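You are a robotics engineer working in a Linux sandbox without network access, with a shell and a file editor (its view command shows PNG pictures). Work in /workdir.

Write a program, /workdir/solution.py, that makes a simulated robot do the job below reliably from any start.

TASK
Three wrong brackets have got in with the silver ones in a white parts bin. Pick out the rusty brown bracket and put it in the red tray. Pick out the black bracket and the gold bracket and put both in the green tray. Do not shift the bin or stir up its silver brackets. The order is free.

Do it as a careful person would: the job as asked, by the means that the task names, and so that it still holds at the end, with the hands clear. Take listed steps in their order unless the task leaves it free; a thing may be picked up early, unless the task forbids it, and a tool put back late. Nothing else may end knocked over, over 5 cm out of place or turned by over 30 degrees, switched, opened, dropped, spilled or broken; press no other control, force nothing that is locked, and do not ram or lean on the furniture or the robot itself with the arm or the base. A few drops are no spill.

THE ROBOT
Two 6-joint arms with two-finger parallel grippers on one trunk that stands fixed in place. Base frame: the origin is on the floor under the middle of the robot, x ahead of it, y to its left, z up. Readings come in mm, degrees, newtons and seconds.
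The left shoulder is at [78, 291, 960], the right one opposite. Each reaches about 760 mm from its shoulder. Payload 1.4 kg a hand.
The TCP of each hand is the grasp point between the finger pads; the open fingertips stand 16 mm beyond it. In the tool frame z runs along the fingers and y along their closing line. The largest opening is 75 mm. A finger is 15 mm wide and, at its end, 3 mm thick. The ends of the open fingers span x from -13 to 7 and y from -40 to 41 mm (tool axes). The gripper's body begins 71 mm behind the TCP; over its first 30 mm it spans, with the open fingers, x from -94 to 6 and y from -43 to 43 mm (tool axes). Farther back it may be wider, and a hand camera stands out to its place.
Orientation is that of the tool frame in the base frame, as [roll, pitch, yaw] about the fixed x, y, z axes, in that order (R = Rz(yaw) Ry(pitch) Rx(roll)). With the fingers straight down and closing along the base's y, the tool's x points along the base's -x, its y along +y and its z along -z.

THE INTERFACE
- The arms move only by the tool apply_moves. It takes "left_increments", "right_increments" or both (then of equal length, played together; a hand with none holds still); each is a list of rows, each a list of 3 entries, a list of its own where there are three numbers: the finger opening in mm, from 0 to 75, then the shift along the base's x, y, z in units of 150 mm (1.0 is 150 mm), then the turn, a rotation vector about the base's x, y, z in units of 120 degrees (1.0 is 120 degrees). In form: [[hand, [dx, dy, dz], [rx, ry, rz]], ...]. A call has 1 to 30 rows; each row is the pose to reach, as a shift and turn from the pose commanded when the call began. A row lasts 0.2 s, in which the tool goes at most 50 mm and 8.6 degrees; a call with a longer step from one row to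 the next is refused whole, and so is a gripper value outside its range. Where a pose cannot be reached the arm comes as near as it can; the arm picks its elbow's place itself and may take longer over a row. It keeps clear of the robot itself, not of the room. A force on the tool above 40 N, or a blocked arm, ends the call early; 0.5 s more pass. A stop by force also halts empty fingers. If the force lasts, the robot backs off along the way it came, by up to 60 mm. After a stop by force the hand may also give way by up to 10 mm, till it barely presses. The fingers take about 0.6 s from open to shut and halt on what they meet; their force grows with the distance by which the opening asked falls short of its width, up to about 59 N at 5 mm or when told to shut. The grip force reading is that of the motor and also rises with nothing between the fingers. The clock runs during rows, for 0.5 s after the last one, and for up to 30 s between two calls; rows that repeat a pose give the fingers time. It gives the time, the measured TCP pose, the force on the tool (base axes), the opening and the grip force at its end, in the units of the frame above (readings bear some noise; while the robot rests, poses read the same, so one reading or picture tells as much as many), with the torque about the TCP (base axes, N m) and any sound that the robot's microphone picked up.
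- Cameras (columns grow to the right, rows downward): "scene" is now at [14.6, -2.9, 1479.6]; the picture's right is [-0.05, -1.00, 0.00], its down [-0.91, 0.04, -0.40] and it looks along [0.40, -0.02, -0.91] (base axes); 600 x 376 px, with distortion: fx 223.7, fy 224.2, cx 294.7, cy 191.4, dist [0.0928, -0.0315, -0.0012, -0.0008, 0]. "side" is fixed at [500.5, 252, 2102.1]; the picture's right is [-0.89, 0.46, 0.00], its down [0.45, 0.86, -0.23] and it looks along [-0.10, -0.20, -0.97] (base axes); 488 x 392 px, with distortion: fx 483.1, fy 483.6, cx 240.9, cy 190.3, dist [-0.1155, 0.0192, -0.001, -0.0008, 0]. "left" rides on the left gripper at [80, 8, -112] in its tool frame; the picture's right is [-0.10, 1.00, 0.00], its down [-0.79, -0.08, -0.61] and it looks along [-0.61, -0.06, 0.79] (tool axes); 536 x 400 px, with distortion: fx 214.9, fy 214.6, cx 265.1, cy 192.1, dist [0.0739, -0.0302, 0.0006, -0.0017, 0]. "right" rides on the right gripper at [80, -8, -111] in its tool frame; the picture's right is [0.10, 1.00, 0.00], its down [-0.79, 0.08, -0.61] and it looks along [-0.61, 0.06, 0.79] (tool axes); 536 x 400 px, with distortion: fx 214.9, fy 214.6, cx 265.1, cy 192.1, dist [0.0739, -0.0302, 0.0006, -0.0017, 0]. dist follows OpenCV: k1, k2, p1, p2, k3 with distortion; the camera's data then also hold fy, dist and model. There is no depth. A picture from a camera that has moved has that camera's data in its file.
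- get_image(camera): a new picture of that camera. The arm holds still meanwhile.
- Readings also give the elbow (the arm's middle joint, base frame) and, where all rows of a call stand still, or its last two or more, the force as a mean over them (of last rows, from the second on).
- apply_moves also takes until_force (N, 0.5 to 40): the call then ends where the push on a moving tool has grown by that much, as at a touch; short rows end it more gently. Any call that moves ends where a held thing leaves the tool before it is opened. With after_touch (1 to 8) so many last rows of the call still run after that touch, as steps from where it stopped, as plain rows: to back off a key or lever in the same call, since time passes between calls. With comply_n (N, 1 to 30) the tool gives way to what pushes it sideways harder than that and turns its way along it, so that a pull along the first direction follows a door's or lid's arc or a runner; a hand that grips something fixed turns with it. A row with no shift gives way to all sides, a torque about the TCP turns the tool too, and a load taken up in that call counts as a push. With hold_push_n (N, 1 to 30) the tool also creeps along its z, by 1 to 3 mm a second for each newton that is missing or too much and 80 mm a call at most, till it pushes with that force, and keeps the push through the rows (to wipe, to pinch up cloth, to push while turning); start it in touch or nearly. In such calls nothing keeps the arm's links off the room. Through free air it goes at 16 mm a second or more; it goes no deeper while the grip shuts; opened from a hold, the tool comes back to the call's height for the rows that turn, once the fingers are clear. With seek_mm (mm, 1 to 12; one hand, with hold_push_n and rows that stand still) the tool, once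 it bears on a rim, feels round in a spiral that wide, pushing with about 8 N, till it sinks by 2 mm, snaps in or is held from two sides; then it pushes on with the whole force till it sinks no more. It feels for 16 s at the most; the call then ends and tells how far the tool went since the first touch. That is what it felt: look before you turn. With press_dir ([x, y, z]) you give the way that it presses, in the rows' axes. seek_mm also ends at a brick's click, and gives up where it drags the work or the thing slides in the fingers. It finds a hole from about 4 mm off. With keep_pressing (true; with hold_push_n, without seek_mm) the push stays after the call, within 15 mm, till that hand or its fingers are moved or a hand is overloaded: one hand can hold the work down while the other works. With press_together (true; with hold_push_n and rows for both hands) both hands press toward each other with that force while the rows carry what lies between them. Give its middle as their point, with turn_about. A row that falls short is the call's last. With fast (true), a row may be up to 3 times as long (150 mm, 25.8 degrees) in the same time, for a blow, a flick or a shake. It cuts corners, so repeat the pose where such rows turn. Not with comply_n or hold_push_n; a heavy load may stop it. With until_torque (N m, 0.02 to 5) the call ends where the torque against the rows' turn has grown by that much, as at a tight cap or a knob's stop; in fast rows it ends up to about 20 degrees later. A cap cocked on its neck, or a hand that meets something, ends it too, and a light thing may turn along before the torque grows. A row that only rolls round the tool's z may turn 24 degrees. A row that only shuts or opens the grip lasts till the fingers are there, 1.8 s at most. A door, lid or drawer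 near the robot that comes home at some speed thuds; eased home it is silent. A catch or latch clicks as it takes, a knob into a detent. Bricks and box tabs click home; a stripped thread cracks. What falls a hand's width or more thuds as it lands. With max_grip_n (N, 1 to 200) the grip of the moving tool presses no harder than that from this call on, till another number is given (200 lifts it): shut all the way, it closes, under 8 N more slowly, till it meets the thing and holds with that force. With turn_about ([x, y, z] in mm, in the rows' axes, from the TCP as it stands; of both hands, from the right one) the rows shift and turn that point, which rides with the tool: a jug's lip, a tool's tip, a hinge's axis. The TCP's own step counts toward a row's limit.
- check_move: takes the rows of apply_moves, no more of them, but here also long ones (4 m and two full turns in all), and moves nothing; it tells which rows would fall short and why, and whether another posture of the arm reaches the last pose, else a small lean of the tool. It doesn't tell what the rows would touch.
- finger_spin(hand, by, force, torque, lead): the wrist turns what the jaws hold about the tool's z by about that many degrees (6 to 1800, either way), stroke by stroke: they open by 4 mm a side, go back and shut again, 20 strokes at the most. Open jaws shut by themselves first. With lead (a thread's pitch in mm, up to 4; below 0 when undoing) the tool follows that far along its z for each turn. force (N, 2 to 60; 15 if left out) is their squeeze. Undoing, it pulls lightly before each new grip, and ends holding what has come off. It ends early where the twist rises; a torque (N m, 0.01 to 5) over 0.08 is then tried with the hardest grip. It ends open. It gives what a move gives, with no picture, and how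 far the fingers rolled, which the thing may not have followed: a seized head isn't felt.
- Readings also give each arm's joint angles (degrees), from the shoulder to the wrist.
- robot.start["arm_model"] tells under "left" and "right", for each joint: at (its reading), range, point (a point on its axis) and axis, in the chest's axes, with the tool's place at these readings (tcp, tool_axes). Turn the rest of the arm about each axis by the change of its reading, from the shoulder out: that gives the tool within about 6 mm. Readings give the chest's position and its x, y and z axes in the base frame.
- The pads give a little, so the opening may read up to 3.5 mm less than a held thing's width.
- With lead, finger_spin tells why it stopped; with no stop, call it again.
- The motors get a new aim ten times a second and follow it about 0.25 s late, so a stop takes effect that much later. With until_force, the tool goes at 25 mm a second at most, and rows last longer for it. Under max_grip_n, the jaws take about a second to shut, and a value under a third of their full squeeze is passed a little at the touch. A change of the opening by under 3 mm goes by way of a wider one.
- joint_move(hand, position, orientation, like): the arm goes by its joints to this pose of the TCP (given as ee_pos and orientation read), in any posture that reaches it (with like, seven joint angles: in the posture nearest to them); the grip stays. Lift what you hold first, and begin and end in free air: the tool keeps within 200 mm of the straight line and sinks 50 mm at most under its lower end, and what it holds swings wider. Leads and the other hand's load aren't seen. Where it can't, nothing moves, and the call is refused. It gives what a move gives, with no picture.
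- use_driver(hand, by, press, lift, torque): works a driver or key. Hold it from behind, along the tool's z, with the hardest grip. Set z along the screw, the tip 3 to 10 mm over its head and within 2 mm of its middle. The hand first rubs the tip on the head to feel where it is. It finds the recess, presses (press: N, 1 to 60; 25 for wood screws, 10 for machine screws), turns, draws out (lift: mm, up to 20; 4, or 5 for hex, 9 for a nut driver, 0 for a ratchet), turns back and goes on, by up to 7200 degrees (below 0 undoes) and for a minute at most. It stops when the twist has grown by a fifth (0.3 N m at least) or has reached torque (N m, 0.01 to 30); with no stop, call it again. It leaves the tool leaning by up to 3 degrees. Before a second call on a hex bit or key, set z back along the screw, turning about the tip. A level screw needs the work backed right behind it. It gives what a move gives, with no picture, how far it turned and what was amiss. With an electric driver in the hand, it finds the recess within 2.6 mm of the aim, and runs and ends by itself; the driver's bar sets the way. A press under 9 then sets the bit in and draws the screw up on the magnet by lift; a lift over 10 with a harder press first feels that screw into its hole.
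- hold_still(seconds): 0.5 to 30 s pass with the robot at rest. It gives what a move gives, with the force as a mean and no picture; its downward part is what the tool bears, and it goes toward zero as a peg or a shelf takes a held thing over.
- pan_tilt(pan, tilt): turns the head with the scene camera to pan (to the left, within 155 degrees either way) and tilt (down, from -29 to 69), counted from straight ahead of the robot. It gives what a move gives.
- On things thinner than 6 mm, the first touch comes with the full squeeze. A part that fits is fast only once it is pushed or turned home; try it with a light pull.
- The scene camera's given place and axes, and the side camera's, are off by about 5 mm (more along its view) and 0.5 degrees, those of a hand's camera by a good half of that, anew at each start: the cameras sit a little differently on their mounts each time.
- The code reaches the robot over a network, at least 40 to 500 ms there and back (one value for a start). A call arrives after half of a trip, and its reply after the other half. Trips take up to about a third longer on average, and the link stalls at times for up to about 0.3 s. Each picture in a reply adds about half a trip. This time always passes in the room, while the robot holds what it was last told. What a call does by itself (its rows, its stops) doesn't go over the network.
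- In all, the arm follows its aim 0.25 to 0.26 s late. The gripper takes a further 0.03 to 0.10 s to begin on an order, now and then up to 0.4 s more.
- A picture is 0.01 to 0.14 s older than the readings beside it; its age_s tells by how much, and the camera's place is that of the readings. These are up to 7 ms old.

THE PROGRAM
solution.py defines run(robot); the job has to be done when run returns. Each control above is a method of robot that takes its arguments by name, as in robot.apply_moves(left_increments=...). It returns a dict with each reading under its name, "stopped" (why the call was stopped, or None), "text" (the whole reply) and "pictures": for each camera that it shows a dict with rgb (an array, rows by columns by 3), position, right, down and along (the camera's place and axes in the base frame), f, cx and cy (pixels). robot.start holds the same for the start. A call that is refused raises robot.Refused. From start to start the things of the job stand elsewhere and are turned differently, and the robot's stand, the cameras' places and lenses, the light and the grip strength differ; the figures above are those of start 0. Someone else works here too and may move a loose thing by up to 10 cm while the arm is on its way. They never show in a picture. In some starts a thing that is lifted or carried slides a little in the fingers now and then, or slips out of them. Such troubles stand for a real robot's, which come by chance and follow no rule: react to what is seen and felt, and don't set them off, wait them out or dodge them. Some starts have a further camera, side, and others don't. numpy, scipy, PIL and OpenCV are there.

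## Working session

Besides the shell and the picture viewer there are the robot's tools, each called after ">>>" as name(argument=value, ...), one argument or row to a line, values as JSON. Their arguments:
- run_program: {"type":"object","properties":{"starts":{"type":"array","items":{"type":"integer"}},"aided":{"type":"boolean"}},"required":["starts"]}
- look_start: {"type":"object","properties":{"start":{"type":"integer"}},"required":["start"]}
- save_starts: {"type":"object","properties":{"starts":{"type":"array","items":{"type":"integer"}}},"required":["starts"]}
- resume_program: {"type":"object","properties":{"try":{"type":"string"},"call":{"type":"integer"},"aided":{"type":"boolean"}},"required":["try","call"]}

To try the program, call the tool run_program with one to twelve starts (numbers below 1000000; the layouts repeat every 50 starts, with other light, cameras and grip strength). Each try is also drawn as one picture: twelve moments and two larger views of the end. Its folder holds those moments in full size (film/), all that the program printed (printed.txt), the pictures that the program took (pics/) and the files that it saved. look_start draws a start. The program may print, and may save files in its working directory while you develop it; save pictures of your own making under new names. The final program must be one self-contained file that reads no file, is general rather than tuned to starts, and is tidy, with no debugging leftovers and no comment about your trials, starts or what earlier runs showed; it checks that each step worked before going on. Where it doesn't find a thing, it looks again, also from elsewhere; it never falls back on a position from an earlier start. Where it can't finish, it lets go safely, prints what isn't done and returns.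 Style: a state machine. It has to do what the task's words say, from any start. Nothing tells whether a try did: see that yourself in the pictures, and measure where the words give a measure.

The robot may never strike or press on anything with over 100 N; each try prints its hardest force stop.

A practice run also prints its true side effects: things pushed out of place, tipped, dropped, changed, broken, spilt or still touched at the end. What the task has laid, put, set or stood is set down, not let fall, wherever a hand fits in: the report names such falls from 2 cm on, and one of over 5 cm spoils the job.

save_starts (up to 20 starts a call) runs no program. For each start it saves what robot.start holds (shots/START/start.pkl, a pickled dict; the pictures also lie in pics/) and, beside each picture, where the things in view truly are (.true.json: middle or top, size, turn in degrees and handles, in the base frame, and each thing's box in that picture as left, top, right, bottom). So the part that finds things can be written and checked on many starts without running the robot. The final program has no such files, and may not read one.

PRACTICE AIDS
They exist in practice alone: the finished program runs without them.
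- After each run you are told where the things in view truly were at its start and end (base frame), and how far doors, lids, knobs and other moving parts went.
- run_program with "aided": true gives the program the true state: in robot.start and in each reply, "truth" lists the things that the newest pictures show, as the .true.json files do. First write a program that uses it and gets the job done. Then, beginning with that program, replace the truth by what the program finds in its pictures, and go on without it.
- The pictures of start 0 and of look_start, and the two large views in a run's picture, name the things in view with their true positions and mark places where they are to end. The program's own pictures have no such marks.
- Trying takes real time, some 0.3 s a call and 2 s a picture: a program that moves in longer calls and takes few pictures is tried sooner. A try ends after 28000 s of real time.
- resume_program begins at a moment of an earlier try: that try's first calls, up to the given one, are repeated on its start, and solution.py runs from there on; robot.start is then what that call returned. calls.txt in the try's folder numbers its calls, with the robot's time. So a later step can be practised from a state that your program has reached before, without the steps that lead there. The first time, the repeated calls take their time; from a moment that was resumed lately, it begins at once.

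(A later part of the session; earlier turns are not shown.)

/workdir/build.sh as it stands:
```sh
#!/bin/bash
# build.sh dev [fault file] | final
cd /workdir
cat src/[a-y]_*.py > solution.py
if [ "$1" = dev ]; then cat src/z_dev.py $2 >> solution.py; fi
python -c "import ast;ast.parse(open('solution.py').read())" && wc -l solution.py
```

>>> run_program(
  starts=[21,22,23,24,25,26],
  aided=true,
)

```text
start 21: the program ran to its end; ended at 96 s after 55 calls; force stops 0; side effects: none; picture: runs/020_start21/film.png
truly, at the start (base frame, mm): black bracket middle [426.0, 20.0, 824.0], turned 0.0 degrees; pass tray middle [359.0, 172.0, 794.0], turned -30.0 degrees; yellow zinc bracket middle [426.0, -7.0, 824.0], turned 0.0 degrees; rusty bracket middle [426.0, 47.0, 824.0], turned 0.0 degrees; reject tray middle [432.0, -196.0, 794.0], turned -37.0 degrees; steel bracket middle [474.0, 57.0, 824.0], turned -179.0 degrees; steel bracket middle [474.0, -19.0, 826.0], turned -13.0 degrees; steel bracket middle [478.0, 41.0, 824.0], turned 177.0 degrees; steel bracket middle [473.0, -2.0, 829.0], turned 153.0 degrees; steel bracket middle [472.0, 1.0, 829.0], turned 153.0 degrees; white parts bin middle [450.0, 20.0, 813.0], turned -90.0 degrees; steel bracket middle [467.0, 12.0, 824.0], turned 117.0 degrees; steel bracket middle [475.0, 12.0, 827.0], turned 165.0 degrees; steel bracket middle [485.0, 26.0, 826.0], turned -93.0 degrees; steel bracket middle [492.0, 3.0, 831.0], turned 85.0 degrees; steel bracket middle [621.0, 274.0, 784.0], turned -26.0 degrees
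truly, at the end (base frame, mm): black bracket middle [426.0, 20.0, 824.0], turned 0.0 degrees; pass tray middle [359.0, 172.0, 794.0], turned -30.0 degrees; yellow zinc bracket middle [426.0, -7.0, 824.0], turned 0.0 degrees; rusty bracket middle [433.0, -195.0, 788.0], turned 14.0 degrees; reject tray middle [432.0, -196.0, 794.0], turned -37.0 degrees; steel bracket middle [474.0, 57.0, 824.0], turned -179.0 degrees; steel bracket middle [474.0, -19.0, 826.0], turned -13.0 degrees; steel bracket middle [621.0, 340.0, 783.0], turned 8.0 degrees; steel bracket middle [478.0, 41.0, 824.0], turned 177.0 degrees; steel bracket middle [621.0, 274.0, 784.0], turned -26.0 degrees; steel bracket middle [473.0, -2.0, 829.0], turned 153.0 degrees; steel bracket middle [472.0, 1.0, 829.0], turned 153.0 degrees; white parts bin middle [450.0, 20.0, 813.0], turned -90.0 degrees; steel bracket middle [485.0, 26.0, 826.0], turned -93.0 degrees; steel bracket middle [467.0, 12.0, 824.0], turned 118.0 degrees; steel bracket middle [492.0, 3.0, 831.0], turned 86.0 degrees
truly, parts that move: lamp button slides from 0 (shut) to 2 (open) mm: -0 at the start, -0 to -0 on the way, -0 at the end
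block rate 0.3
Not done: the rusty bracket was not seen in the red tray.
Not done: the gold bracket was not seen in the green tray.
Not done: the black bracket was not seen in the green tray.
56 calls; {'survey': 1, 'approach': 1, 'grasp': 1, 'deliver': 5, 'put_back': 3, 'back_off': 7}

start 22: the program ran to its end; ended at 77 s after 32 calls; force stops 0; side effects: none; picture: runs/020_start22/film.png
truly, at the start (base frame, mm): black bracket middle [376.0, 20.0, 824.0], turned 0.0 degrees; pass tray middle [411.0, 211.0, 794.0], turned 41.0 degrees; yellow zinc bracket middle [376.0, -7.0, 824.0], turned 0.0 degrees; rusty bracket middle [376.0, 47.0, 824.0], turned 0.0 degrees; reject tray middle [473.0, -183.0, 794.0], turned -26.0 degrees; steel bracket middle [424.0, 57.0, 824.0], turned -179.0 degrees; steel bracket middle [428.0, 41.0, 824.0], turned 177.0 degrees; steel bracket middle [424.0, -19.0, 826.0], turned -13.0 degrees; steel bracket middle [427.0, -18.0, 824.0], turned -11.0 degrees; steel bracket middle [423.0, -2.0, 829.0], turned 153.0 degrees; steel bracket middle [422.0, 1.0, 829.0], turned 153.0 degrees; steel bracket middle [417.0, 12.0, 824.0], turned 117.0 degrees; steel bracket middle [435.0, 26.0, 826.0], turned -93.0 degrees; steel bracket middle [425.0, 12.0, 827.0], turned 165.0 degrees; white parts bin middle [400.0, 20.0, 813.0], turned -90.0 degrees; steel bracket middle [442.0, 3.0, 831.0], turned 85.0 degrees
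truly, at the end (base frame, mm): black bracket middle [376.0, 20.0, 824.0], turned 0.0 degrees; pass tray middle [411.0, 211.0, 794.0], turned 41.0 degrees; yellow zinc bracket middle [376.0, -7.0, 824.0], turned 0.0 degrees; rusty bracket middle [472.0, -179.0, 788.0], turned 15.0 degrees; reject tray middle [473.0, -183.0, 794.0], turned -26.0 degrees; steel bracket middle [571.0, 340.0, 783.0], turned 8.0 degrees; steel bracket middle [424.0, 57.0, 824.0], turned -179.0 degrees; steel bracket middle [571.0, 274.0, 784.0], turned -26.0 degrees; steel bracket middle [428.0, 41.0, 824.0], turned 177.0 degrees; steel bracket middle [424.0, -19.0, 826.0], turned -13.0 degrees; steel bracket middle [427.0, -18.0, 824.0], turned -11.0 degrees; pocket tray middle [582.0, 480.0, 784.0], turned -90.0 degrees; steel bracket middle [423.0, -2.0, 829.0], turned 153.0 degrees; steel bracket middle [422.0, 1.0, 829.0], turned 153.0 degrees; steel bracket middle [435.0, 26.0, 826.0], turned -93.0 degrees; white parts bin middle [400.0, 20.0, 813.0], turned -90.0 degrees
block rate 0.3
Not done: the rusty bracket was not seen in the red tray.
Not done: the gold bracket was not seen in the green tray.
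Not done: the black bracket was not seen in the green tray.
33 calls; {'survey': 1, 'approach': 1, 'grasp': 1, 'deliver': 5, 'put_back': 3, 'back_off': 7}

start 23: the program ran to its end; ended at 243 s after 115 calls; force stops 0; side effects: none; picture: runs/020_start23/film.png
truly, at the start (base frame, mm): black bracket middle [426.0, 20.0, 824.0], turned 0.0 degrees; pass tray middle [397.0, 228.0, 794.0], turned -6.0 degrees; yellow zinc bracket middle [426.0, -7.0, 824.0], turned 0.0 degrees; rusty bracket middle [426.0, 47.0, 824.0], turned 0.0 degrees; reject tray middle [434.0, -147.0, 794.0], turned -172.0 degrees; steel bracket middle [474.0, 57.0, 824.0], turned -179.0 degrees; steel bracket middle [478.0, 41.0, 824.0], turned 177.0 degrees; white parts bin middle [450.0, 20.0, 813.0], turned -90.0 degrees; steel bracket middle [467.0, 12.0, 824.0], turned 117.0 degrees; steel bracket middle [475.0, 12.0, 827.0], turned 165.0 degrees; steel bracket middle [474.0, -19.0, 826.0], turned -13.0 degrees; steel bracket middle [485.0, 26.0, 826.0], turned -93.0 degrees; steel bracket middle [472.0, 1.0, 829.0], turned 153.0 degrees; steel bracket middle [473.0, -2.0, 829.0], turned 153.0 degrees; steel bracket middle [492.0, 3.0, 831.0], turned 85.0 degrees; steel bracket middle [621.0, 274.0, 784.0], turned -26.0 degrees
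truly, at the end (base frame, mm): black bracket middle [378.0, 230.0, 788.0], turned -57.0 degrees; pass tray middle [400.0, 229.0, 794.0], turned -6.0 degrees; yellow zinc bracket middle [421.0, 227.0, 788.0], turned -86.0 degrees; rusty bracket middle [436.0, -149.0, 788.0], turned 23.0 degrees; reject tray middle [434.0, -147.0, 794.0], turned -172.0 degrees; steel bracket middle [474.0, 57.0, 824.0], turned -179.0 degrees; steel bracket middle [474.0, -19.0, 826.0], turned -13.0 degrees; steel bracket middle [477.0, -18.0, 824.0], turned -11.0 degrees; steel bracket middle [478.0, 41.0, 824.0], turned 177.0 degrees; steel bracket middle [473.0, -2.0, 829.0], turned 153.0 degrees; steel bracket middle [472.0, 1.0, 829.0], turned 153.0 degrees; steel bracket middle [621.0, 340.0, 783.0], turned 8.0 degrees; steel bracket middle [621.0, 274.0, 784.0], turned -26.0 degrees; white parts bin middle [450.0, 20.0, 813.0], turned -90.0 degrees; steel bracket middle [467.0, 12.0, 824.0], turned 118.0 degrees; steel bracket middle [492.0, 3.0, 831.0], turned 86.0 degrees
truly, parts that move: right cupboard left door turns from 0 (shut) to 100 (open) degrees: 0 at the start, 0 to 0 on the way, 0 at the end
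block rate 0.06
116 calls; {'survey': 1, 'approach': 5, 'grasp': 5, 'deliver': 6, 'put_back': 1, 'back_off': 4}

start 24: the program ran to its end; ended at 183 s after 87 calls; force stops 0; side effects: none; picture: runs/020_start24/film.png
truly, at the start (base frame, mm): black bracket middle [426.0, 20.0, 824.0], turned 0.0 degrees; pass tray middle [342.0, 258.0, 794.0], turned -173.0 degrees; yellow zinc bracket middle [426.0, -7.0, 824.0], turned 0.0 degrees; rusty bracket middle [426.0, 47.0, 824.0], turned 0.0 degrees; reject tray middle [566.0, -203.0, 794.0], turned -7.0 degrees; steel bracket middle [474.0, 57.0, 824.0], turned -179.0 degrees; steel bracket middle [474.0, -19.0, 826.0], turned -13.0 degrees; steel bracket middle [473.0, -2.0, 829.0], turned 153.0 degrees; steel bracket middle [472.0, 1.0, 829.0], turned 153.0 degrees; steel bracket middle [478.0, 41.0, 824.0], turned 177.0 degrees; steel bracket middle [477.0, -18.0, 824.0], turned -11.0 degrees; steel bracket middle [467.0, 12.0, 824.0], turned 117.0 degrees; white parts bin middle [450.0, 20.0, 813.0], turned -90.0 degrees; steel bracket middle [475.0, 12.0, 827.0], turned 165.0 degrees; steel bracket middle [485.0, 26.0, 826.0], turned -93.0 degrees; steel bracket middle [492.0, 3.0, 831.0], turned 85.0 degrees
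truly, at the end (base frame, mm): black bracket middle [322.0, 255.0, 788.0], turned -83.0 degrees; pass tray middle [342.0, 258.0, 794.0], turned -174.0 degrees; yellow zinc bracket middle [364.0, 257.0, 788.0], turned -77.0 degrees; rusty bracket middle [567.0, -202.0, 788.0], turned 13.0 degrees; reject tray middle [566.0, -203.0, 794.0], turned -7.0 degrees; steel bracket middle [474.0, 57.0, 824.0], turned -179.0 degrees; steel bracket middle [478.0, 41.0, 824.0], turned 177.0 degrees; steel bracket middle [474.0, -19.0, 826.0], turned -13.0 degrees; steel bracket middle [621.0, 340.0, 783.0], turned 8.0 degrees; steel bracket middle [477.0, -18.0, 824.0], turned -11.0 degrees; steel bracket middle [621.0, 274.0, 784.0], turned -26.0 degrees; white parts bin middle [450.0, 20.0, 813.0], turned -90.0 degrees; steel bracket middle [473.0, -2.0, 829.0], turned 153.0 degrees; steel bracket middle [485.0, 26.0, 826.0], turned -93.0 degrees; steel bracket middle [472.0, 1.0, 829.0], turned 153.0 degrees; steel bracket middle [467.0, 12.0, 824.0], turned 118.0 degrees
truly, parts that move: lamp button slides from 0 (shut) to 2 (open) mm: -0 at the start, -0 to -0 on the way, -0 at the end
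block rate 0.06
88 calls; {'survey': 1, 'approach': 3, 'grasp': 3, 'deliver': 3}

start 25: the program ran to its end; ended at 263 s after 112 calls; force stops 0; side effects: none; picture: runs/020_start25/film.png
truly, at the start (base frame, mm): black bracket middle [426.0, 20.0, 824.0], turned 0.0 degrees; pass tray middle [355.0, 175.0, 794.0], turned 18.0 degrees; yellow zinc bracket middle [426.0, -7.0, 824.0], turned 0.0 degrees; rusty bracket middle [426.0, 47.0, 824.0], turned 0.0 degrees; reject tray middle [504.0, -188.0, 794.0], turned -56.0 degrees; steel bracket middle [474.0, 57.0, 824.0], turned -179.0 degrees; steel bracket middle [478.0, 41.0, 824.0], turned 177.0 degrees; white parts bin middle [450.0, 20.0, 813.0], turned -90.0 degrees; steel bracket middle [467.0, 12.0, 824.0], turned 117.0 degrees; steel bracket middle [475.0, 12.0, 827.0], turned 165.0 degrees; steel bracket middle [485.0, 26.0, 826.0], turned -93.0 degrees; steel bracket middle [472.0, 1.0, 829.0], turned 153.0 degrees; steel bracket middle [474.0, -19.0, 826.0], turned -13.0 degrees; steel bracket middle [477.0, -18.0, 824.0], turned -11.0 degrees; steel bracket middle [492.0, 3.0, 831.0], turned 85.0 degrees; steel bracket middle [621.0, 274.0, 784.0], turned -26.0 degrees
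truly, at the end (base frame, mm): black bracket middle [426.0, 20.0, 824.0], turned 0.0 degrees; pass tray middle [355.0, 175.0, 794.0], turned 18.0 degrees; yellow zinc bracket middle [336.0, 164.0, 788.0], turned -71.0 degrees; rusty bracket middle [508.0, -188.0, 789.0], turned 16.0 degrees; reject tray middle [504.0, -188.0, 794.0], turned -56.0 degrees; steel bracket middle [474.0, 57.0, 824.0], turned -179.0 degrees; steel bracket middle [477.0, 41.0, 824.0], turned 177.0 degrees; steel bracket middle [474.0, -19.0, 826.0], turned -13.0 degrees; steel bracket middle [477.0, -18.0, 824.0], turned -11.0 degrees; steel bracket middle [621.0, 340.0, 783.0], turned 8.0 degrees; white parts bin middle [450.0, 20.0, 813.0], turned -90.0 degrees; steel bracket middle [485.0, 26.0, 826.0], turned -93.0 degrees; steel bracket middle [621.0, 274.0, 784.0], turned -26.0 degrees; steel bracket middle [467.0, 12.0, 824.0], turned 118.0 degrees; steel bracket middle [473.0, -2.0, 829.0], turned 153.0 degrees; steel bracket middle [475.0, 12.0, 827.0], turned 165.0 degrees
block rate 0.06
Not done: the gold bracket was not seen in the green tray.
Not done: the black bracket was not seen in the green tray.
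113 calls; {'survey': 1, 'approach': 5, 'grasp': 5, 'deliver': 4, 'put_back': 1, 'back_off': 7}

start 26: the program ran to its end; ended at 198 s after 83 calls; force stops 0; side effects: none; picture: runs/020_start26/film.png
truly, at the start (base frame, mm): black bracket middle [426.0, 70.0, 824.0], turned 0.0 degrees; pass tray middle [406.0, 311.0, 794.0], turned 53.0 degrees; yellow zinc bracket middle [426.0, 43.0, 824.0], turned 0.0 degrees; rusty bracket middle [426.0, 97.0, 824.0], turned 0.0 degrees; reject tray middle [360.0, -89.0, 794.0], turned -164.0 degrees; steel bracket middle [474.0, 107.0, 824.0], turned -179.0 degrees; steel bracket middle [478.0, 91.0, 824.0], turned 177.0 degrees; white parts bin middle [450.0, 70.0, 813.0], turned -90.0 degrees; steel bracket middle [467.0, 62.0, 824.0], turned 117.0 degrees; steel bracket middle [475.0, 62.0, 827.0], turned 165.0 degrees; steel bracket middle [472.0, 51.0, 829.0], turned 153.0 degrees; steel bracket middle [485.0, 76.0, 826.0], turned -93.0 degrees; steel bracket middle [473.0, 48.0, 829.0], turned 153.0 degrees; steel bracket middle [492.0, 53.0, 831.0], turned 85.0 degrees; steel bracket middle [474.0, 31.0, 826.0], turned -13.0 degrees; steel bracket middle [477.0, 32.0, 824.0], turned -11.0 degrees
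truly, at the end (base frame, mm): black bracket middle [419.0, 327.0, 788.0], turned -24.0 degrees; pass tray middle [406.0, 311.0, 794.0], turned 53.0 degrees; yellow zinc bracket middle [395.0, 292.0, 788.0], turned -42.0 degrees; rusty bracket middle [361.0, -91.0, 788.0], turned -50.0 degrees; reject tray middle [360.0, -89.0, 794.0], turned -164.0 degrees; steel bracket middle [474.0, 107.0, 824.0], turned -179.0 degrees; steel bracket middle [478.0, 91.0, 824.0], turned 177.0 degrees; white parts bin middle [450.0, 70.0, 813.0], turned -90.0 degrees; steel bracket middle [485.0, 76.0, 826.0], turned -93.0 degrees; steel bracket middle [467.0, 62.0, 824.0], turned 118.0 degrees; steel bracket middle [475.0, 62.0, 827.0], turned 165.0 degrees; steel bracket middle [472.0, 51.0, 829.0], turned 153.0 degrees; steel bracket middle [473.0, 48.0, 829.0], turned 153.0 degrees; steel bracket middle [621.0, 390.0, 783.0], turned 8.0 degrees; steel bracket middle [621.0, 324.0, 784.0], turned -26.0 degrees; steel bracket middle [492.0, 53.0, 831.0], turned 86.0 degrees
block rate 0.06
84 calls; {'survey': 1, 'approach': 3, 'grasp': 3, 'deliver': 3, 'back_off': 1}
```

```bash
cd /workdir && ./build.sh dev dev/fault_slip.py
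```

```text
1432 solution.py
```

>>> run_program(
  starts=[28,39,43,44],
  aided=true,
)

```text
start 28: the program ran to its end; ended at 611 s after 237 calls; force stops 0; side effects: none; picture: runs/021_start28/film.png
truly, at the start (base frame, mm): black bracket middle [287.0, 315.0, 824.0], turned 45.0 degrees; pass tray middle [136.0, 537.0, 794.0], turned -118.0 degrees; yellow zinc bracket middle [306.0, 296.0, 824.0], turned 45.0 degrees; rusty bracket middle [268.0, 334.0, 824.0], turned 45.0 degrees; reject tray middle [409.0, 93.0, 794.0], turned 132.0 degrees; steel bracket middle [334.0, 334.0, 829.0], turned -162.0 degrees; steel bracket middle [322.0, 339.0, 824.0], turned 162.0 degrees; steel bracket middle [336.0, 333.0, 829.0], turned -162.0 degrees; steel bracket middle [327.0, 345.0, 827.0], turned -150.0 degrees; steel bracket middle [295.0, 376.0, 824.0], turned -134.0 degrees; steel bracket middle [309.0, 366.0, 824.0], turned -138.0 degrees; steel bracket middle [324.0, 361.0, 826.0], turned -48.0 degrees; steel bracket middle [346.0, 350.0, 831.0], turned 130.0 degrees; steel bracket middle [349.0, 322.0, 826.0], turned 32.0 degrees; steel bracket middle [350.0, 325.0, 824.0], turned 34.0 degrees; white parts bin middle [304.0, 332.0, 813.0], turned -45.0 degrees
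truly, at the end (base frame, mm): black bracket middle [141.0, 556.0, 788.0], turned -33.0 degrees; pass tray middle [136.0, 537.0, 794.0], turned -118.0 degrees; yellow zinc bracket middle [297.0, 438.0, 785.0], turned 110.0 degrees; rusty bracket middle [411.0, 91.0, 789.0], turned -43.0 degrees; reject tray middle [409.0, 93.0, 794.0], turned 132.0 degrees; steel bracket middle [295.0, 376.0, 824.0], turned -134.0 degrees; steel bracket middle [309.0, 366.0, 824.0], turned -138.0 degrees; steel bracket middle [324.0, 361.0, 826.0], turned -48.0 degrees; steel bracket middle [246.0, 633.0, 784.0], turned 19.0 degrees; steel bracket middle [327.0, 345.0, 827.0], turned -150.0 degrees; steel bracket middle [322.0, 339.0, 824.0], turned 163.0 degrees; steel bracket middle [346.0, 350.0, 831.0], turned 131.0 degrees; steel bracket middle [334.0, 334.0, 829.0], turned -162.0 degrees; steel bracket middle [336.0, 333.0, 829.0], turned -162.0 degrees; white parts bin middle [304.0, 332.0, 813.0], turned -45.0 degrees; steel bracket middle [349.0, 322.0, 826.0], turned 32.0 degrees
truly, parts that move: lamp button slides from 0 (shut) to 2 (open) mm: -0 at the start, -0 to -0 on the way, -0 at the end; right cupboard left door turns from 0 (shut) to 100 (open) degrees: 0 at the start, 0 to 0 on the way, 0 at the end
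Not done: the gold bracket was not seen in the green tray.
238 calls; {'survey': 1, 'approach': 16, 'grasp': 5, 'deliver': 5, 'recover': 3}

start 39: the program ran to its end; ended at 256 s after 115 calls; force stops 0; side effects: none; picture: runs/021_start39/film.png
truly, at the start (base frame, mm): black bracket middle [315.0, -287.0, 824.0], turned -45.0 degrees; pass tray middle [429.0, -90.0, 794.0], turned 68.0 degrees; yellow zinc bracket middle [296.0, -306.0, 824.0], turned -45.0 degrees; rusty bracket middle [335.0, -268.0, 824.0], turned -45.0 degrees; reject tray middle [209.0, -499.0, 794.0], turned -16.0 degrees; steel bracket middle [322.0, -349.0, 826.0], turned -58.0 degrees; steel bracket middle [333.0, -336.0, 829.0], turned 108.0 degrees; steel bracket middle [335.0, -334.0, 829.0], turned 108.0 degrees; steel bracket middle [325.0, -350.0, 824.0], turned -56.0 degrees; steel bracket middle [339.0, -322.0, 824.0], turned 72.0 degrees; steel bracket middle [345.0, -327.0, 827.0], turned 120.0 degrees; steel bracket middle [350.0, -346.0, 831.0], turned 40.0 degrees; steel bracket middle [362.0, -324.0, 826.0], turned -138.0 degrees; white parts bin middle [332.0, -304.0, 813.0], turned -135.0 degrees; steel bracket middle [367.0, -309.0, 824.0], turned 132.0 degrees; steel bracket middle [376.0, -295.0, 824.0], turned 136.0 degrees
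truly, at the end (base frame, mm): black bracket middle [423.0, -107.0, 788.0], turned -30.0 degrees; pass tray middle [429.0, -90.0, 794.0], turned 68.0 degrees; yellow zinc bracket middle [436.0, -66.0, 789.0], turned 32.0 degrees; rusty bracket middle [209.0, -498.0, 788.0], turned -98.0 degrees; reject tray middle [209.0, -499.0, 794.0], turned -16.0 degrees; steel bracket middle [322.0, -349.0, 826.0], turned -58.0 degrees; steel bracket middle [325.0, -350.0, 824.0], turned -56.0 degrees; steel bracket middle [333.0, -336.0, 829.0], turned 108.0 degrees; steel bracket middle [335.0, -333.0, 829.0], turned 108.0 degrees; steel bracket middle [350.0, -346.0, 831.0], turned 41.0 degrees; steel bracket middle [345.0, -327.0, 827.0], turned 120.0 degrees; steel bracket middle [339.0, -322.0, 824.0], turned 73.0 degrees; steel bracket middle [361.0, -324.0, 826.0], turned -138.0 degrees; white parts bin middle [332.0, -304.0, 813.0], turned -135.0 degrees; steel bracket middle [367.0, -309.0, 824.0], turned 132.0 degrees; steel bracket middle [376.0, -295.0, 824.0], turned 136.0 degrees
truly, parts that move: lamp button slides from 0 (shut) to 2 (open) mm: -0 at the start, -0 to -0 on the way, -0 at the end; right cupboard left door turns from 0 (shut) to 100 (open) degrees: 0 at the start, 0 to 0 on the way, 0 at the end; lamp head turns from -30 (shut) to 45 (open) degrees: 45 at the start, 45 to 45 on the way, 45 at the end
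116 calls; {'survey': 1, 'approach': 6, 'grasp': 6, 'deliver': 6, 'recover': 3}

start 43: the program ran to its end; ended at 247 s after 117 calls; force stops 0; side effects: none; picture: runs/021_start43/film.png
truly, at the start (base frame, mm): black bracket middle [476.0, 70.0, 824.0], turned 0.0 degrees; pass tray middle [524.0, 304.0, 794.0], turned 5.0 degrees; yellow zinc bracket middle [476.0, 43.0, 824.0], turned 0.0 degrees; rusty bracket middle [476.0, 97.0, 824.0], turned 0.0 degrees; reject tray middle [488.0, -122.0, 794.0], turned 118.0 degrees; steel bracket middle [524.0, 107.0, 824.0], turned -179.0 degrees; white parts bin middle [500.0, 70.0, 813.0], turned -90.0 degrees; steel bracket middle [528.0, 91.0, 824.0], turned 177.0 degrees; steel bracket middle [517.0, 62.0, 824.0], turned 117.0 degrees; steel bracket middle [525.0, 62.0, 827.0], turned 165.0 degrees; steel bracket middle [522.0, 51.0, 829.0], turned 153.0 degrees; steel bracket middle [523.0, 48.0, 829.0], turned 153.0 degrees; steel bracket middle [535.0, 76.0, 826.0], turned -93.0 degrees; steel bracket middle [524.0, 31.0, 826.0], turned -13.0 degrees; steel bracket middle [527.0, 32.0, 824.0], turned -11.0 degrees; steel bracket middle [542.0, 53.0, 831.0], turned 85.0 degrees
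truly, at the end (base frame, mm): black bracket middle [505.0, 301.0, 788.0], turned 2.0 degrees; pass tray middle [524.0, 304.0, 794.0], turned 5.0 degrees; yellow zinc bracket middle [548.0, 306.0, 788.0], turned 1.0 degrees; rusty bracket middle [489.0, -122.0, 788.0], turned 22.0 degrees; reject tray middle [488.0, -122.0, 794.0], turned 118.0 degrees; steel bracket middle [524.0, 107.0, 824.0], turned -179.0 degrees; steel bracket middle [528.0, 91.0, 824.0], turned 177.0 degrees; white parts bin middle [500.0, 70.0, 813.0], turned -90.0 degrees; steel bracket middle [517.0, 62.0, 824.0], turned 118.0 degrees; steel bracket middle [535.0, 76.0, 826.0], turned -93.0 degrees
118 calls; {'survey': 1, 'approach': 6, 'grasp': 6, 'deliver': 6, 'recover': 3}

start 44: the program ran to its end; ended at 255 s after 121 calls; force stops 0; side effects: none; picture: runs/021_start44/film.png
truly, at the start (base frame, mm): black bracket middle [376.0, 70.0, 824.0], turned 0.0 degrees; pass tray middle [459.0, 212.0, 794.0], turned 67.0 degrees; yellow zinc bracket middle [376.0, 43.0, 824.0], turned 0.0 degrees; rusty bracket middle [376.0, 97.0, 824.0], turned 0.0 degrees; reject tray middle [312.0, -167.0, 794.0], turned -113.0 degrees; steel bracket middle [424.0, 107.0, 824.0], turned -179.0 degrees; steel bracket middle [428.0, 91.0, 824.0], turned 177.0 degrees; steel bracket middle [417.0, 62.0, 824.0], turned 117.0 degrees; steel bracket middle [425.0, 62.0, 827.0], turned 165.0 degrees; white parts bin middle [400.0, 70.0, 813.0], turned -90.0 degrees; steel bracket middle [435.0, 76.0, 826.0], turned -93.0 degrees; steel bracket middle [422.0, 51.0, 829.0], turned 153.0 degrees; steel bracket middle [423.0, 48.0, 829.0], turned 153.0 degrees; steel bracket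 middle [442.0, 53.0, 831.0], turned 85.0 degrees; steel bracket middle [424.0, 31.0, 826.0], turned -13.0 degrees; steel bracket middle [427.0, 32.0, 824.0], turned -11.0 degrees
truly, at the end (base frame, mm): black bracket middle [467.0, 231.0, 788.0], turned -8.0 degrees; pass tray middle [459.0, 212.0, 794.0], turned 67.0 degrees; yellow zinc bracket middle [453.0, 191.0, 789.0], turned -29.0 degrees; rusty bracket middle [315.0, -167.0, 788.0], turned 40.0 degrees; reject tray middle [312.0, -167.0, 794.0], turned -113.0 degrees; steel bracket middle [424.0, 107.0, 824.0], turned -179.0 degrees; steel bracket middle [428.0, 91.0, 824.0], turned 177.0 degrees; steel bracket middle [571.0, 390.0, 783.0], turned 8.0 degrees; steel bracket middle [571.0, 324.0, 784.0], turned -26.0 degrees; steel bracket middle [435.0, 76.0, 826.0], turned -93.0 degrees; white parts bin middle [400.0, 70.0, 813.0], turned -90.0 degrees; steel bracket middle [417.0, 62.0, 824.0], turned 118.0 degrees; steel bracket middle [425.0, 62.0, 827.0], turned 165.0 degrees; task lamp middle [646.0, -388.0, 982.0], turned -90.0 degrees; steel bracket middle [422.0, 51.0, 829.0], turned 153.0 degrees; steel bracket middle [423.0, 48.0, 829.0], turned 153.0 degrees
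truly, parts that move: lamp button slides from 0 (shut) to 2 (open) mm: -0 at the start, -0 to -0 on the way, -0 at the end
122 calls; {'survey': 1, 'approach': 6, 'grasp': 6, 'deliver': 6, 'recover': 3}
```

```bash
cd /workdir && grep -v " move " runs/021_start28/trace.txt | cut -c1-230 | sed -n 1,200p
```

```text
[1 t=0.0] survey None None w=None
[13 t=16.5] choose None left w=74.9
[13 t=16.5] scout rusty left w=74.9
    15 bin q=0.87 moved [-5.2 -1.3 -6.4] offset [-0.0 -0.2 -0.2  1.1 -0.8  0.0] tool [301.0 329.1 986.9]
    17 red q=0.97 moved [-2.5 -0.3 -2.9] offset [ 0.0  0.1 -0.1  0.8 -0.6  0.0] tool [418.6  87.7 915.5]
[18 t=29.3] locate rusty left w=22.3
    19 bin q=0.85 moved [-0.8  1.3  0.2] offset [ 0.0 -0.2 -0.3  1.1 -0.8  0.0] tool [304.0 335.8 958.3]
      gold in bin: [(766, 0.83, [-24.2, -27.2, -21.5], 0, 1.0), (572, 0.54, [-28.8, -27.2, -21.5], -178, 1.0), (386, 0.36, [-14.5, -27.2, -21.9], 0, 0.9)]
      black in bin: [(782, 0.85, [-24.2, -0.2, -21.5], 0, 1.0), (782, 0.86, [-24.2, -0.2, -21.5], 0, 1.0)]
      rusty in bin: [(745, 0.8, [-23.5, 26.8, -21.5], -2, 1.0), (476, 0.44, [-30.2, 26.8, -21.5], -174, 1.0), (418, 0.4, [-16.0, 27.5, -21.9], 4, 0.9)]
[20 t=34.7] approach rusty left w=22.3
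[21 t=42.5] confirm rusty left w=22.3
    21 bin q=0.85 moved [ 2.0 -4.7 -0.1] offset [ 0.0 -0.2 -0.3  1.2 -1.6  0.2] tool [262.0 330.8 872.8]
      rusty in bin: [(710, 0.64, [-24.2, 26.8, -21.5], 0, 1.0), (516, 0.6, [-14.5, 26.8, -21.9], -2, 0.9)]
[22 t=42.5] grasp rusty left w=22.3
    23 bin q=0.83 moved [ 0.5 -0.5 -0.0] offset [ 0.0 -0.2 -0.3  1.2 -1.8  0.3] tool [263.1 328.6 849.2]
    steer bin 11.0 True [-1.0 -0.4 -1.1 -0.1  0.3 -0.1]
    25 bin q=0.82 moved [-0.1  0.2  0.0] offset [ 0.0 -0.2 -0.4  1.3 -1.8  0.3] tool [263.0 328.8 839.2]
    steer bin 0 True [-0.9 -0.3 -0.1  0.0  0.4  0.1]
[27 t=49.2] deliver rusty left w=13.6
  FAULT drop rusty row 9 of 22 
[29 t=56.0] recover rusty left w=0.0
[30 t=57.7] choose rusty left w=23.3
[30 t=57.7] scout rusty left w=23.3
[30 t=57.7] locate rusty left w=23.3
      rusty in table: [(414, 0.45, [372.7, 224.2, 784.5], 180, 1.0), (284, 0.3, [363.7, 224.2, 784.5], 180, 1.0)]
[32 t=60.8] approach rusty left w=23.3
[34 t=68.7] confirm rusty left w=31.2
      rusty in table: [(610, 0.57, [370.7, 223.7, 784.5], 2, 1.0), (483, 0.56, [364.7, 223.7, 784.5], 178, 1.0), (375, 0.41, [379.7, 223.7, 784.1], 0, 0.9)]
[35 t=68.7] grasp rusty left w=31.2
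    steer table 11.0 True [ 0.9  0.1  0.2  0.0 -0.1  0.0]
    steer table 0 True [ 0.2 -0.0  0.5 -0.1 -0.1 -0.4]
[38 t=75.5] deliver rusty left w=13.5
    41 red q=0.96 moved [ 0.5 -3.5 -0.1] offset [ 0.0  0.3 -0.1  0.8 -1.1  0.1] tool [403.9  94.8 836.7]
    43 red q=0.98 moved [-0.4  0.3 -0.0] offset [ 0.0  0.3 -0.0  0.9 -1.0  0.0] tool [402.3  91.2 838.3]
    steer red 34.0 True [-0.4  1.6 -1.7  0.4  0.2  0.2]
[44 t=86.0] set_down rusty left w=13.5
    46 red q=0.97 moved [0.1 0.9 0.0] offset [ 0.0  0.3 -0.0  1.0 -0.8 -0.0] tool [403.5  89.3 808.0]
[48 t=91.8] locate rusty left w=30.5
    50 red q=0.98 moved [-1.2  4.2  0.3] offset [ 0.0  0.2 -0.1  1.1 -0.8 -0.0] tool [415.6  84.2 920.0]
      rusty in red: [(699, 0.84, [-1.8, 0.5, -19.5], 8, 1.0), (483, 0.48, [3.5, 1.2, -19.5], 8, 1.0)]
[51 t=98.2] choose rusty left w=30.5
[51 t=98.2] scout gold left w=30.5
    53 green q=0.97 moved [ 0.2 -9.6  0.3] offset [ 0.0  0.6  0.2  0.5 -0.9 -0.0] tool [132.8 574.3 909.2]
[54 t=108.3] locate gold left w=22.7
    55 bin q=0.84 moved [-1.4  3.5 -0.2] offset [ 0.0  0.0 -0.4  1.0 -0.9 -0.0] tool [306.8 333.0 960.3]
      black in bin: [(816, 0.89, [-24.2, -0.2, -21.5], 0, 1.0), (577, 0.57, [-29.5, -0.2, -21.5], 180, 1.0)]
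      gold in bin: [(765, 0.82, [-24.2, -27.2, -21.5], 4, 1.0), (543, 0.51, [-29.5, -27.2, -21.5], -178, 1.0), (413, 0.38, [-15.2, -27.2, -21.9], 0, 0.9)]
[56 t=113.1] approach gold left w=22.7
[57 t=119.1] confirm gold left w=22.7
    57 bin q=0.79 moved [ 3.4 -2.1  0.0] offset [ 0.0  0.0 -0.4  1.0 -1.5  0.1] tool [298.6 288.8 873.6]
      gold in bin: [(725, 0.66, [-24.2, -27.2, -21.5], 2, 1.0), (531, 0.62, [-13.8, -26.5, -21.9], 2, 0.9)]
[58 t=119.1] grasp gold left w=22.7
    59 bin q=0.83 moved [ 0.3 -0.3  0.0] offset [ 0.0  0.0 -0.4  1.0 -1.5  0.1] tool [301.6 288.8 849.5]
    steer bin 11.0 True [ 0.0 -0.4 -0.8 -0.2  0.1  0.0]
    61 bin q=0.84 moved [ 0.0 -0.4  0.1] offset [ 0.0  0.0 -0.4  1.0 -1.7  0.1] tool [301.1 289.0 839.5]
    steer bin 0 True [-0.5  0.1  0.1 -0.0  0.0 -0.1]
[63 t=125.9] deliver gold left w=13.5
  FAULT drop gold row 11 of 29 
[65 t=133.9] recover gold left w=0.0
[66 t=135.6] choose gold left w=23.1
[66 t=135.6] scout gold left w=23.1
[66 t=135.6] locate gold left w=23.1
      gold in table: [(506, 0.56, [280.7, 436.8, 784.1], 90, 0.9), (516, 0.59, [280.7, 436.8, 784.1], 90, 0.9)]
[68 t=140.9] approach gold left w=23.1
[70 t=150.2] confirm gold left w=31.2
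      gold in table: []
[71 t=150.2] choose gold left w=31.2
[72 t=152.5] scout gold left w=31.2
[73 t=154.0] locate gold left w=23.2
      gold in table: [(516, 0.58, [281.2, 435.8, 784.1], 88, 0.9), (357, 0.36, [281.2, 439.5, 784.1], 88, 0.9)]
[75 t=158.8] approach gold left w=23.2
[77 t=168.2] confirm gold left w=30.9
      gold in table: []
[78 t=168.2] choose gold left w=30.9
[79 t=170.8] scout gold left w=30.9
[80 t=172.3] locate gold left w=22.8
      gold in table: [(512, 0.57, [280.9, 436.3, 784.1], 88, 0.9), (316, 0.29, [280.9, 440.8, 784.1], 88, 0.9)]
[82 t=176.5] approach gold left w=22.8
[84 t=184.7] confirm gold left w=31.3
      gold in table: []
[85 t=184.7] choose gold left w=31.3
[86 t=187.1] scout gold left w=31.3
[87 t=188.7] locate gold left w=23.0
      gold in table: [(527, 0.59, [281.4, 436.0, 784.1], 88, 0.9), (398, 0.43, [281.4, 439.0, 784.1], 88, 0.9)]
[89 t=193.4] approach gold left w=23.0
[91 t=202.3] confirm gold left w=31.0
      gold in table: []
[92 t=202.3] choose gold left w=31.0
[93 t=204.8] scout gold left w=31.0
[94 t=206.5] locate gold left w=23.0
      gold in table: [(510, 0.57, [281.2, 436.5, 784.1], 88, 0.9), (376, 0.39, [281.2, 439.5, 784.1], 88, 0.9)]
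[96 t=210.7] approach gold left w=23.0
[98 t=220.2] confirm gold left w=31.0
      gold in table: []
[99 t=220.2] choose gold left w=31.0
[100 t=222.7] scout gold left w=31.0
[101 t=224.4] locate gold left w=22.9
      gold in table: [(511, 0.57, [280.9, 436.3, 784.1], 88, 0.9), (341, 0.33, [280.9, 440.0, 784.1], 88, 0.9)]
[103 t=228.9] approach gold left w=22.9
[105 t=238.2] confirm gold left w=31.0
      gold in table: []
[106 t=238.2] choose gold left w=31.0
[107 t=240.8] scout gold left w=31.0
[108 t=242.5] locate gold left w=22.9
      gold in table: [(496, 0.56, [281.4, 436.0, 784.1], 88, 0.9), (279, 0.22, [281.4, 429.3, 784.5], -102, 1.0)]
[110 t=247.0] approach gold left w=22.9
[112 t=258.1] confirm gold left w=31.0
      gold in table: []
[113 t=258.1] choose gold left w=31.0
[114 t=260.6] scout black left w=31.0
[115 t=262.1] locate black left w=22.9
    116 bin q=0.83 moved [-3.3 -0.6 -0.1] offset [ 0.0  0.1 -0.3  1.2 -1.6  0.1] tool [288.6 332.5 954.8]
      black in bin: [(834, 0.87, [-24.2, -0.2, -21.5], 0, 1.0), (827, 0.88, [-24.2, -0.2, -21.5], 0, 1.0)]
[117 t=266.7] approach black left w=22.9
[118 t=275.1] confirm black left w=22.9
    118 bin q=0.85 moved [2.4 0.6 0.0] offset [ 0.0 -0.0 -0.4  1.0 -1.6  0.2] tool [282.6 309.1 874.5]
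      black in bin: [(678, 0.62, [-24.2, -0.2, -21.5], 0, 1.0), (533, 0.48, [-14.5, -0.2, -21.5], 0, 1.0)]
[119 t=275.1] grasp black left w=22.9
    120 bin q=0.86 moved [ 1.1 -0.0  0.2] offset [ 0.0 -0.0 -0.4  0.8 -1.7  0.2] tool [282.2 309.6 849.4]
    122 bin q=0.88 moved [-0.1 -0.5 -0.0] offset [ 0.0 -0.0 -0.4  0.8 -1.8  0.2] tool [283.1 308.8 849.0]
    steer bin 11.0 True [-0.6  0.2 -1.3  0.0  0.2  0.1]
    124 bin q=0.81 moved [ 0.3 -0.1  0.0] offset [ 0.0 -0.0 -0.4  0.8 -1.8  0.3] tool [284.1 308.8 839.1]
    steer bin 0 True [ 0.0  0.3 -0.2  0.1 -0.0 -0.0]
[126 t=284.8] deliver black left w=13.5
  FAULT drop black row 10 of 30 
[128 t=297.2] recover black left w=0.2
[129 t=298.9] choose black left w=23.0
[129 t=298.9] scout black left w=23.0
[129 t=298.9] locate black left w=23.0
      black in table: [(111, 0.1, [273.6, 453.3, 784.5], -152, 1.0), (94, 0.08, [277.4, 454.8, 784.1], 28, 0.9)]
    132 bin q=0.82 moved [-1.2  1.1  0.0] offset [ 0.0 -0.0 -0.4  0.8 -1.5  0.2] tool [309.9 335.3 956.3]
      black in bin: [(37, 0.1, [29.8, -28.8, -19.0], 152, 0.0)]
    134 bin q=0.81 moved [0.3 0.4 0.1] offset [ 0.0  0.0 -0.4  0.9 -1.3  0.2] tool [286.6 331.8 944.3]
      black in bin: []
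    136 bin q=0.88 moved [-3.6  0.2 -0.0] offset [ 0.0 -0.0 -0.5  1.8 -1.7  0.4] tool [287.4 328.2 894.2]
      black in bin: [(57, 0.05, [23.8, -16.8, -19.0], -28, 0.0), (198, 0.29, [23.8, -51.2, -19.0], 180, 0.0)]
    138 bin q=0.73 moved [ 5.6 -2.9  0.4] offset [ 0.0  0.0 -0.3  0.8 -2.2  0.9] tool [282.5 317.3 891.9]
      black in bin: [(221, 0.19, [-35.5, -52.8, -21.5], 82, 1.0), (148, 0.14, [-28.8, -49.0, -21.5], 160, 1.0)]
      black in table: [(299, 0.34, [477.4, 378.3, 787.0], 114, 0.0), (237, 0.3, [434.6, 423.3, 787.0], -66, 0.0), (233, 0.26, [387.4, 473.6, 787.0], 152, 0.0)]
      black in table: [(654, 0.69, [267.9, 454.1, 784.5], 24, 1.0), (650, 0.74, [269.4, 454.8, 784.5], -160, 1.0), (189, 0.12, [393.1, 468.3, 787.0], 110, 0.0)]
[143 t=341.8] approach black left w=23.0
[145 t=352.1] confirm black left w=31.3
      black in table: []
[146 t=352.1] choose black left w=31.3
[147 t=355.7] scout black left w=31.3
[148 t=357.3] locate black left w=23.1
      black in table: [(80, 0.08, [274.4, 451.6, 784.5], -160, 1.0)]
    151 bin q=0.81 moved [-3.0 -0.8  0.2] offset [ 0.0 -0.0 -0.3  1.0 -1.9  0.9] tool [310.4 332.6 955.7]
      black in bin: [(28, 0.08, [29.8, -28.8, -19.0], 150, 0.0)]
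    153 bin q=0.85 moved [ 0.5  1.5 -0.2] offset [ 0.0  0.0 -0.3  0.9 -1.6  0.8] tool [267.6 323.6 939.7]
      black in bin: []
    155 bin q=0.74 moved [-0.0  2.4  0.3] offset [ 0.0 -0.1 -0.4  1.3 -1.4  0.8] tool [309.2 321.3 896.8]
      black in bin: []
    157 bin q=0.76 moved [ 2.2 -3.0 -0.0] offset [ 0.0 -0.0 -0.2  0.7 -2.0  1.3] tool [284.6 317.2 891.2]
      black in bin: []
    160 green q=0.97 moved [7.3 1.0 1.6] offset [ 0.0  0.4  0.1  0.0 -2.0  1.3] tool [132.9 563.8 910.4]
      black in green: []
    162 green q=0.90 moved [ 3.0  3.4 -0.7] offset [ 0.0  0.6  0.4 -0.3 -2.3  1.4] tool [133.3 525.9 889.5]
      black in green: []
    164 green q=0.99 moved [-1.2 -6.1  0.8] offset [ 0.0  0.5  0.3  0.2 -2.4  1.4] tool [137.3 566.0 916.4]
      black in green: []
    167 green q=0.92 moved [ 1.1 -0.5 -0.3] offset [ 0.0  0.3  0.2  0.5 -2.2  1.4] tool [149.5 551.4 916.1]
      black in green: []
      black in table: [(221, 0.23, [474.4, 435.1, 787.0], 112, 0.0), (312, 0.41, [427.9, 428.3, 787.0], 114, 0.0), (334, 0.4, [441.4, 414.1, 787.0], -66, 0.0)]
      black in table: [(267, 0.3, [304.6, 558.1, 787.0], 152, 0.0), (274, 0.28, [288.1, 576.1, 787.0], -28, 0.0), (269, 0.29, [290.4, 573.9, 787.0], -28, 0.0)]
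      black in table: [(223, 0.16, [244.1, 624.9, 784.5], 178, 1.0)]
      black in table: [(609, 0.61, [261.1, 444.8, 784.5], -162, 1.0)]
[176 t=425.6] approach black left w=23.1
[178 t=434.1] confirm black left w=31.3
      black in table: [(521, 0.49, [267.4, 448.1, 784.5], 26, 1.0), (497, 0.49, [265.9, 448.1, 784.1], -158, 0.9), (320, 0.33, [274.1, 453.3, 784.5], -152, 1.0)]
[179 t=434.1] approach black left w=31.3
[181 t=447.9] confirm black left w=31.3
      black in table: [(177, 0.22, [270.6, 451.3, 784.5], -160, 1.0), (170, 0.2, [270.6, 451.3, 784.5], -160, 1.0)]
[182 t=447.9] choose black left w=31.3
[183 t=451.7] scout black left w=31.3
[184 t=453.4] locate black left w=23.1
      black in table: [(114, 0.12, [270.9, 449.3, 784.5], -158, 1.0)]
    187 bin q=0.79 moved [-4.1 -1.5  0.6] offset [ 0.0 -0.1 -0.2  1.1 -1.9  1.4] tool [309.3 332.9 958.4]
      black in bin: [(47, 0.13, [27.5, -28.0, -19.0], 150, 0.0)]
    189 bin q=0.77 moved [-0.5  2.0  0.2] offset [ 0.0 -0.1 -0.2  1.0 -1.7  1.5] tool [327.5 318.9 952.6]
      black in bin: []
    191 bin q=0.84 moved [ 1.7  1.3 -0.2] offset [ 0.0 -0.1 -0.2  1.0 -1.5  1.4] tool [266.2 324.7 941.4]
      black in bin: []
    193 bin q=0.74 moved [ 1.1  0.6 -0.1] offset [ 0.0 -0.2 -0.3  1.2 -1.5  1.4] tool [299.5 320.7 896.8]
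      black in bin: []
    195 green q=0.97 moved [-4.6  2.8  0.2] offset [ 0.0  0.4  0.1  0.3 -1.6  1.4] tool [145.5 561.6 909.0]
      black in green: []
    197 green q=0.92 moved [ 3.4  3.8 -0.4] offset [ 0.0  0.6  0.4 -0.1 -2.1  1.6] tool [131.0 526.8 889.4]
      black in green: []
    199 green q=0.98 moved [-1.3 -6.3  0.8] offset [ 0.0  0.5  0.3  0.2 -2.0  1.6] tool [131.3 562.5 916.0]
      black in green: []
    202 green q=0.91 moved [ 1.1 -0.3 -0.4] offset [ 0.0  0.3  0.2  0.5 -1.9  1.6] tool [148.2 551.4 915.8]
      black in green: []
      black in table: [(215, 0.23, [423.6, 432.1, 787.0], -66, 0.0), (235, 0.27, [338.1, 522.8, 787.0], 150, 0.0), (232, 0.27, [341.1, 519.8, 787.0], 116, 0.0)]
      black in table: [(252, 0.27, [284.6, 577.6, 787.0], 154, 0.0), (261, 0.27, [284.6, 577.6, 787.0], 152, 0.0), (234, 0.24, [319.1, 540.9, 787.0], -66, 0.0)]
      black in table: []
      black in table: [(589, 0.59, [260.6, 444.1, 784.5], -162, 1.0)]
[211 t=528.1] approach black left w=23.1
[213 t=536.8] confirm black left w=31.0
```

```bash
cd /workdir && cat dev/show.py; cat dev/gp.py; export OMP_NUM_THREADS=1 OPENBLAS_NUM_THREADS=1; python dev/show.py 2 1.4 21:28:67,70,145,181
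```

```text
from lib import *
# show.py run:start:i,i,i ...
ims=[]
for a in sys.argv[3:]:
    run,st,idx=a.split(':'); L=load(int(run),int(st))
    for i in idx.split(','):
        i=int(i)
        while not L[i]["r"].get("pictures"): i-=1
        e=L[i]; s=(e.get('seen') or [dict(name=None,frame=None)])[-1]
        ims.append(draw(view_of(e),s['name'] if s['frame'] is not None else None,s['frame'],2,f"{st}:{i}",gamma=.8))
mont(ims,int(sys.argv[1]),'/workdir/view/a.png',float(sys.argv[2]))
from gl import *
ims=[]
for a in sys.argv[1:]:
    run,st,i,c=a.split(':'); e=load(int(run),int(st))[int(i)]; ims.append(panel(e,c,a))
mont(ims,min(3,len(ims)),'/workdir/view/a.png',1.2)
```

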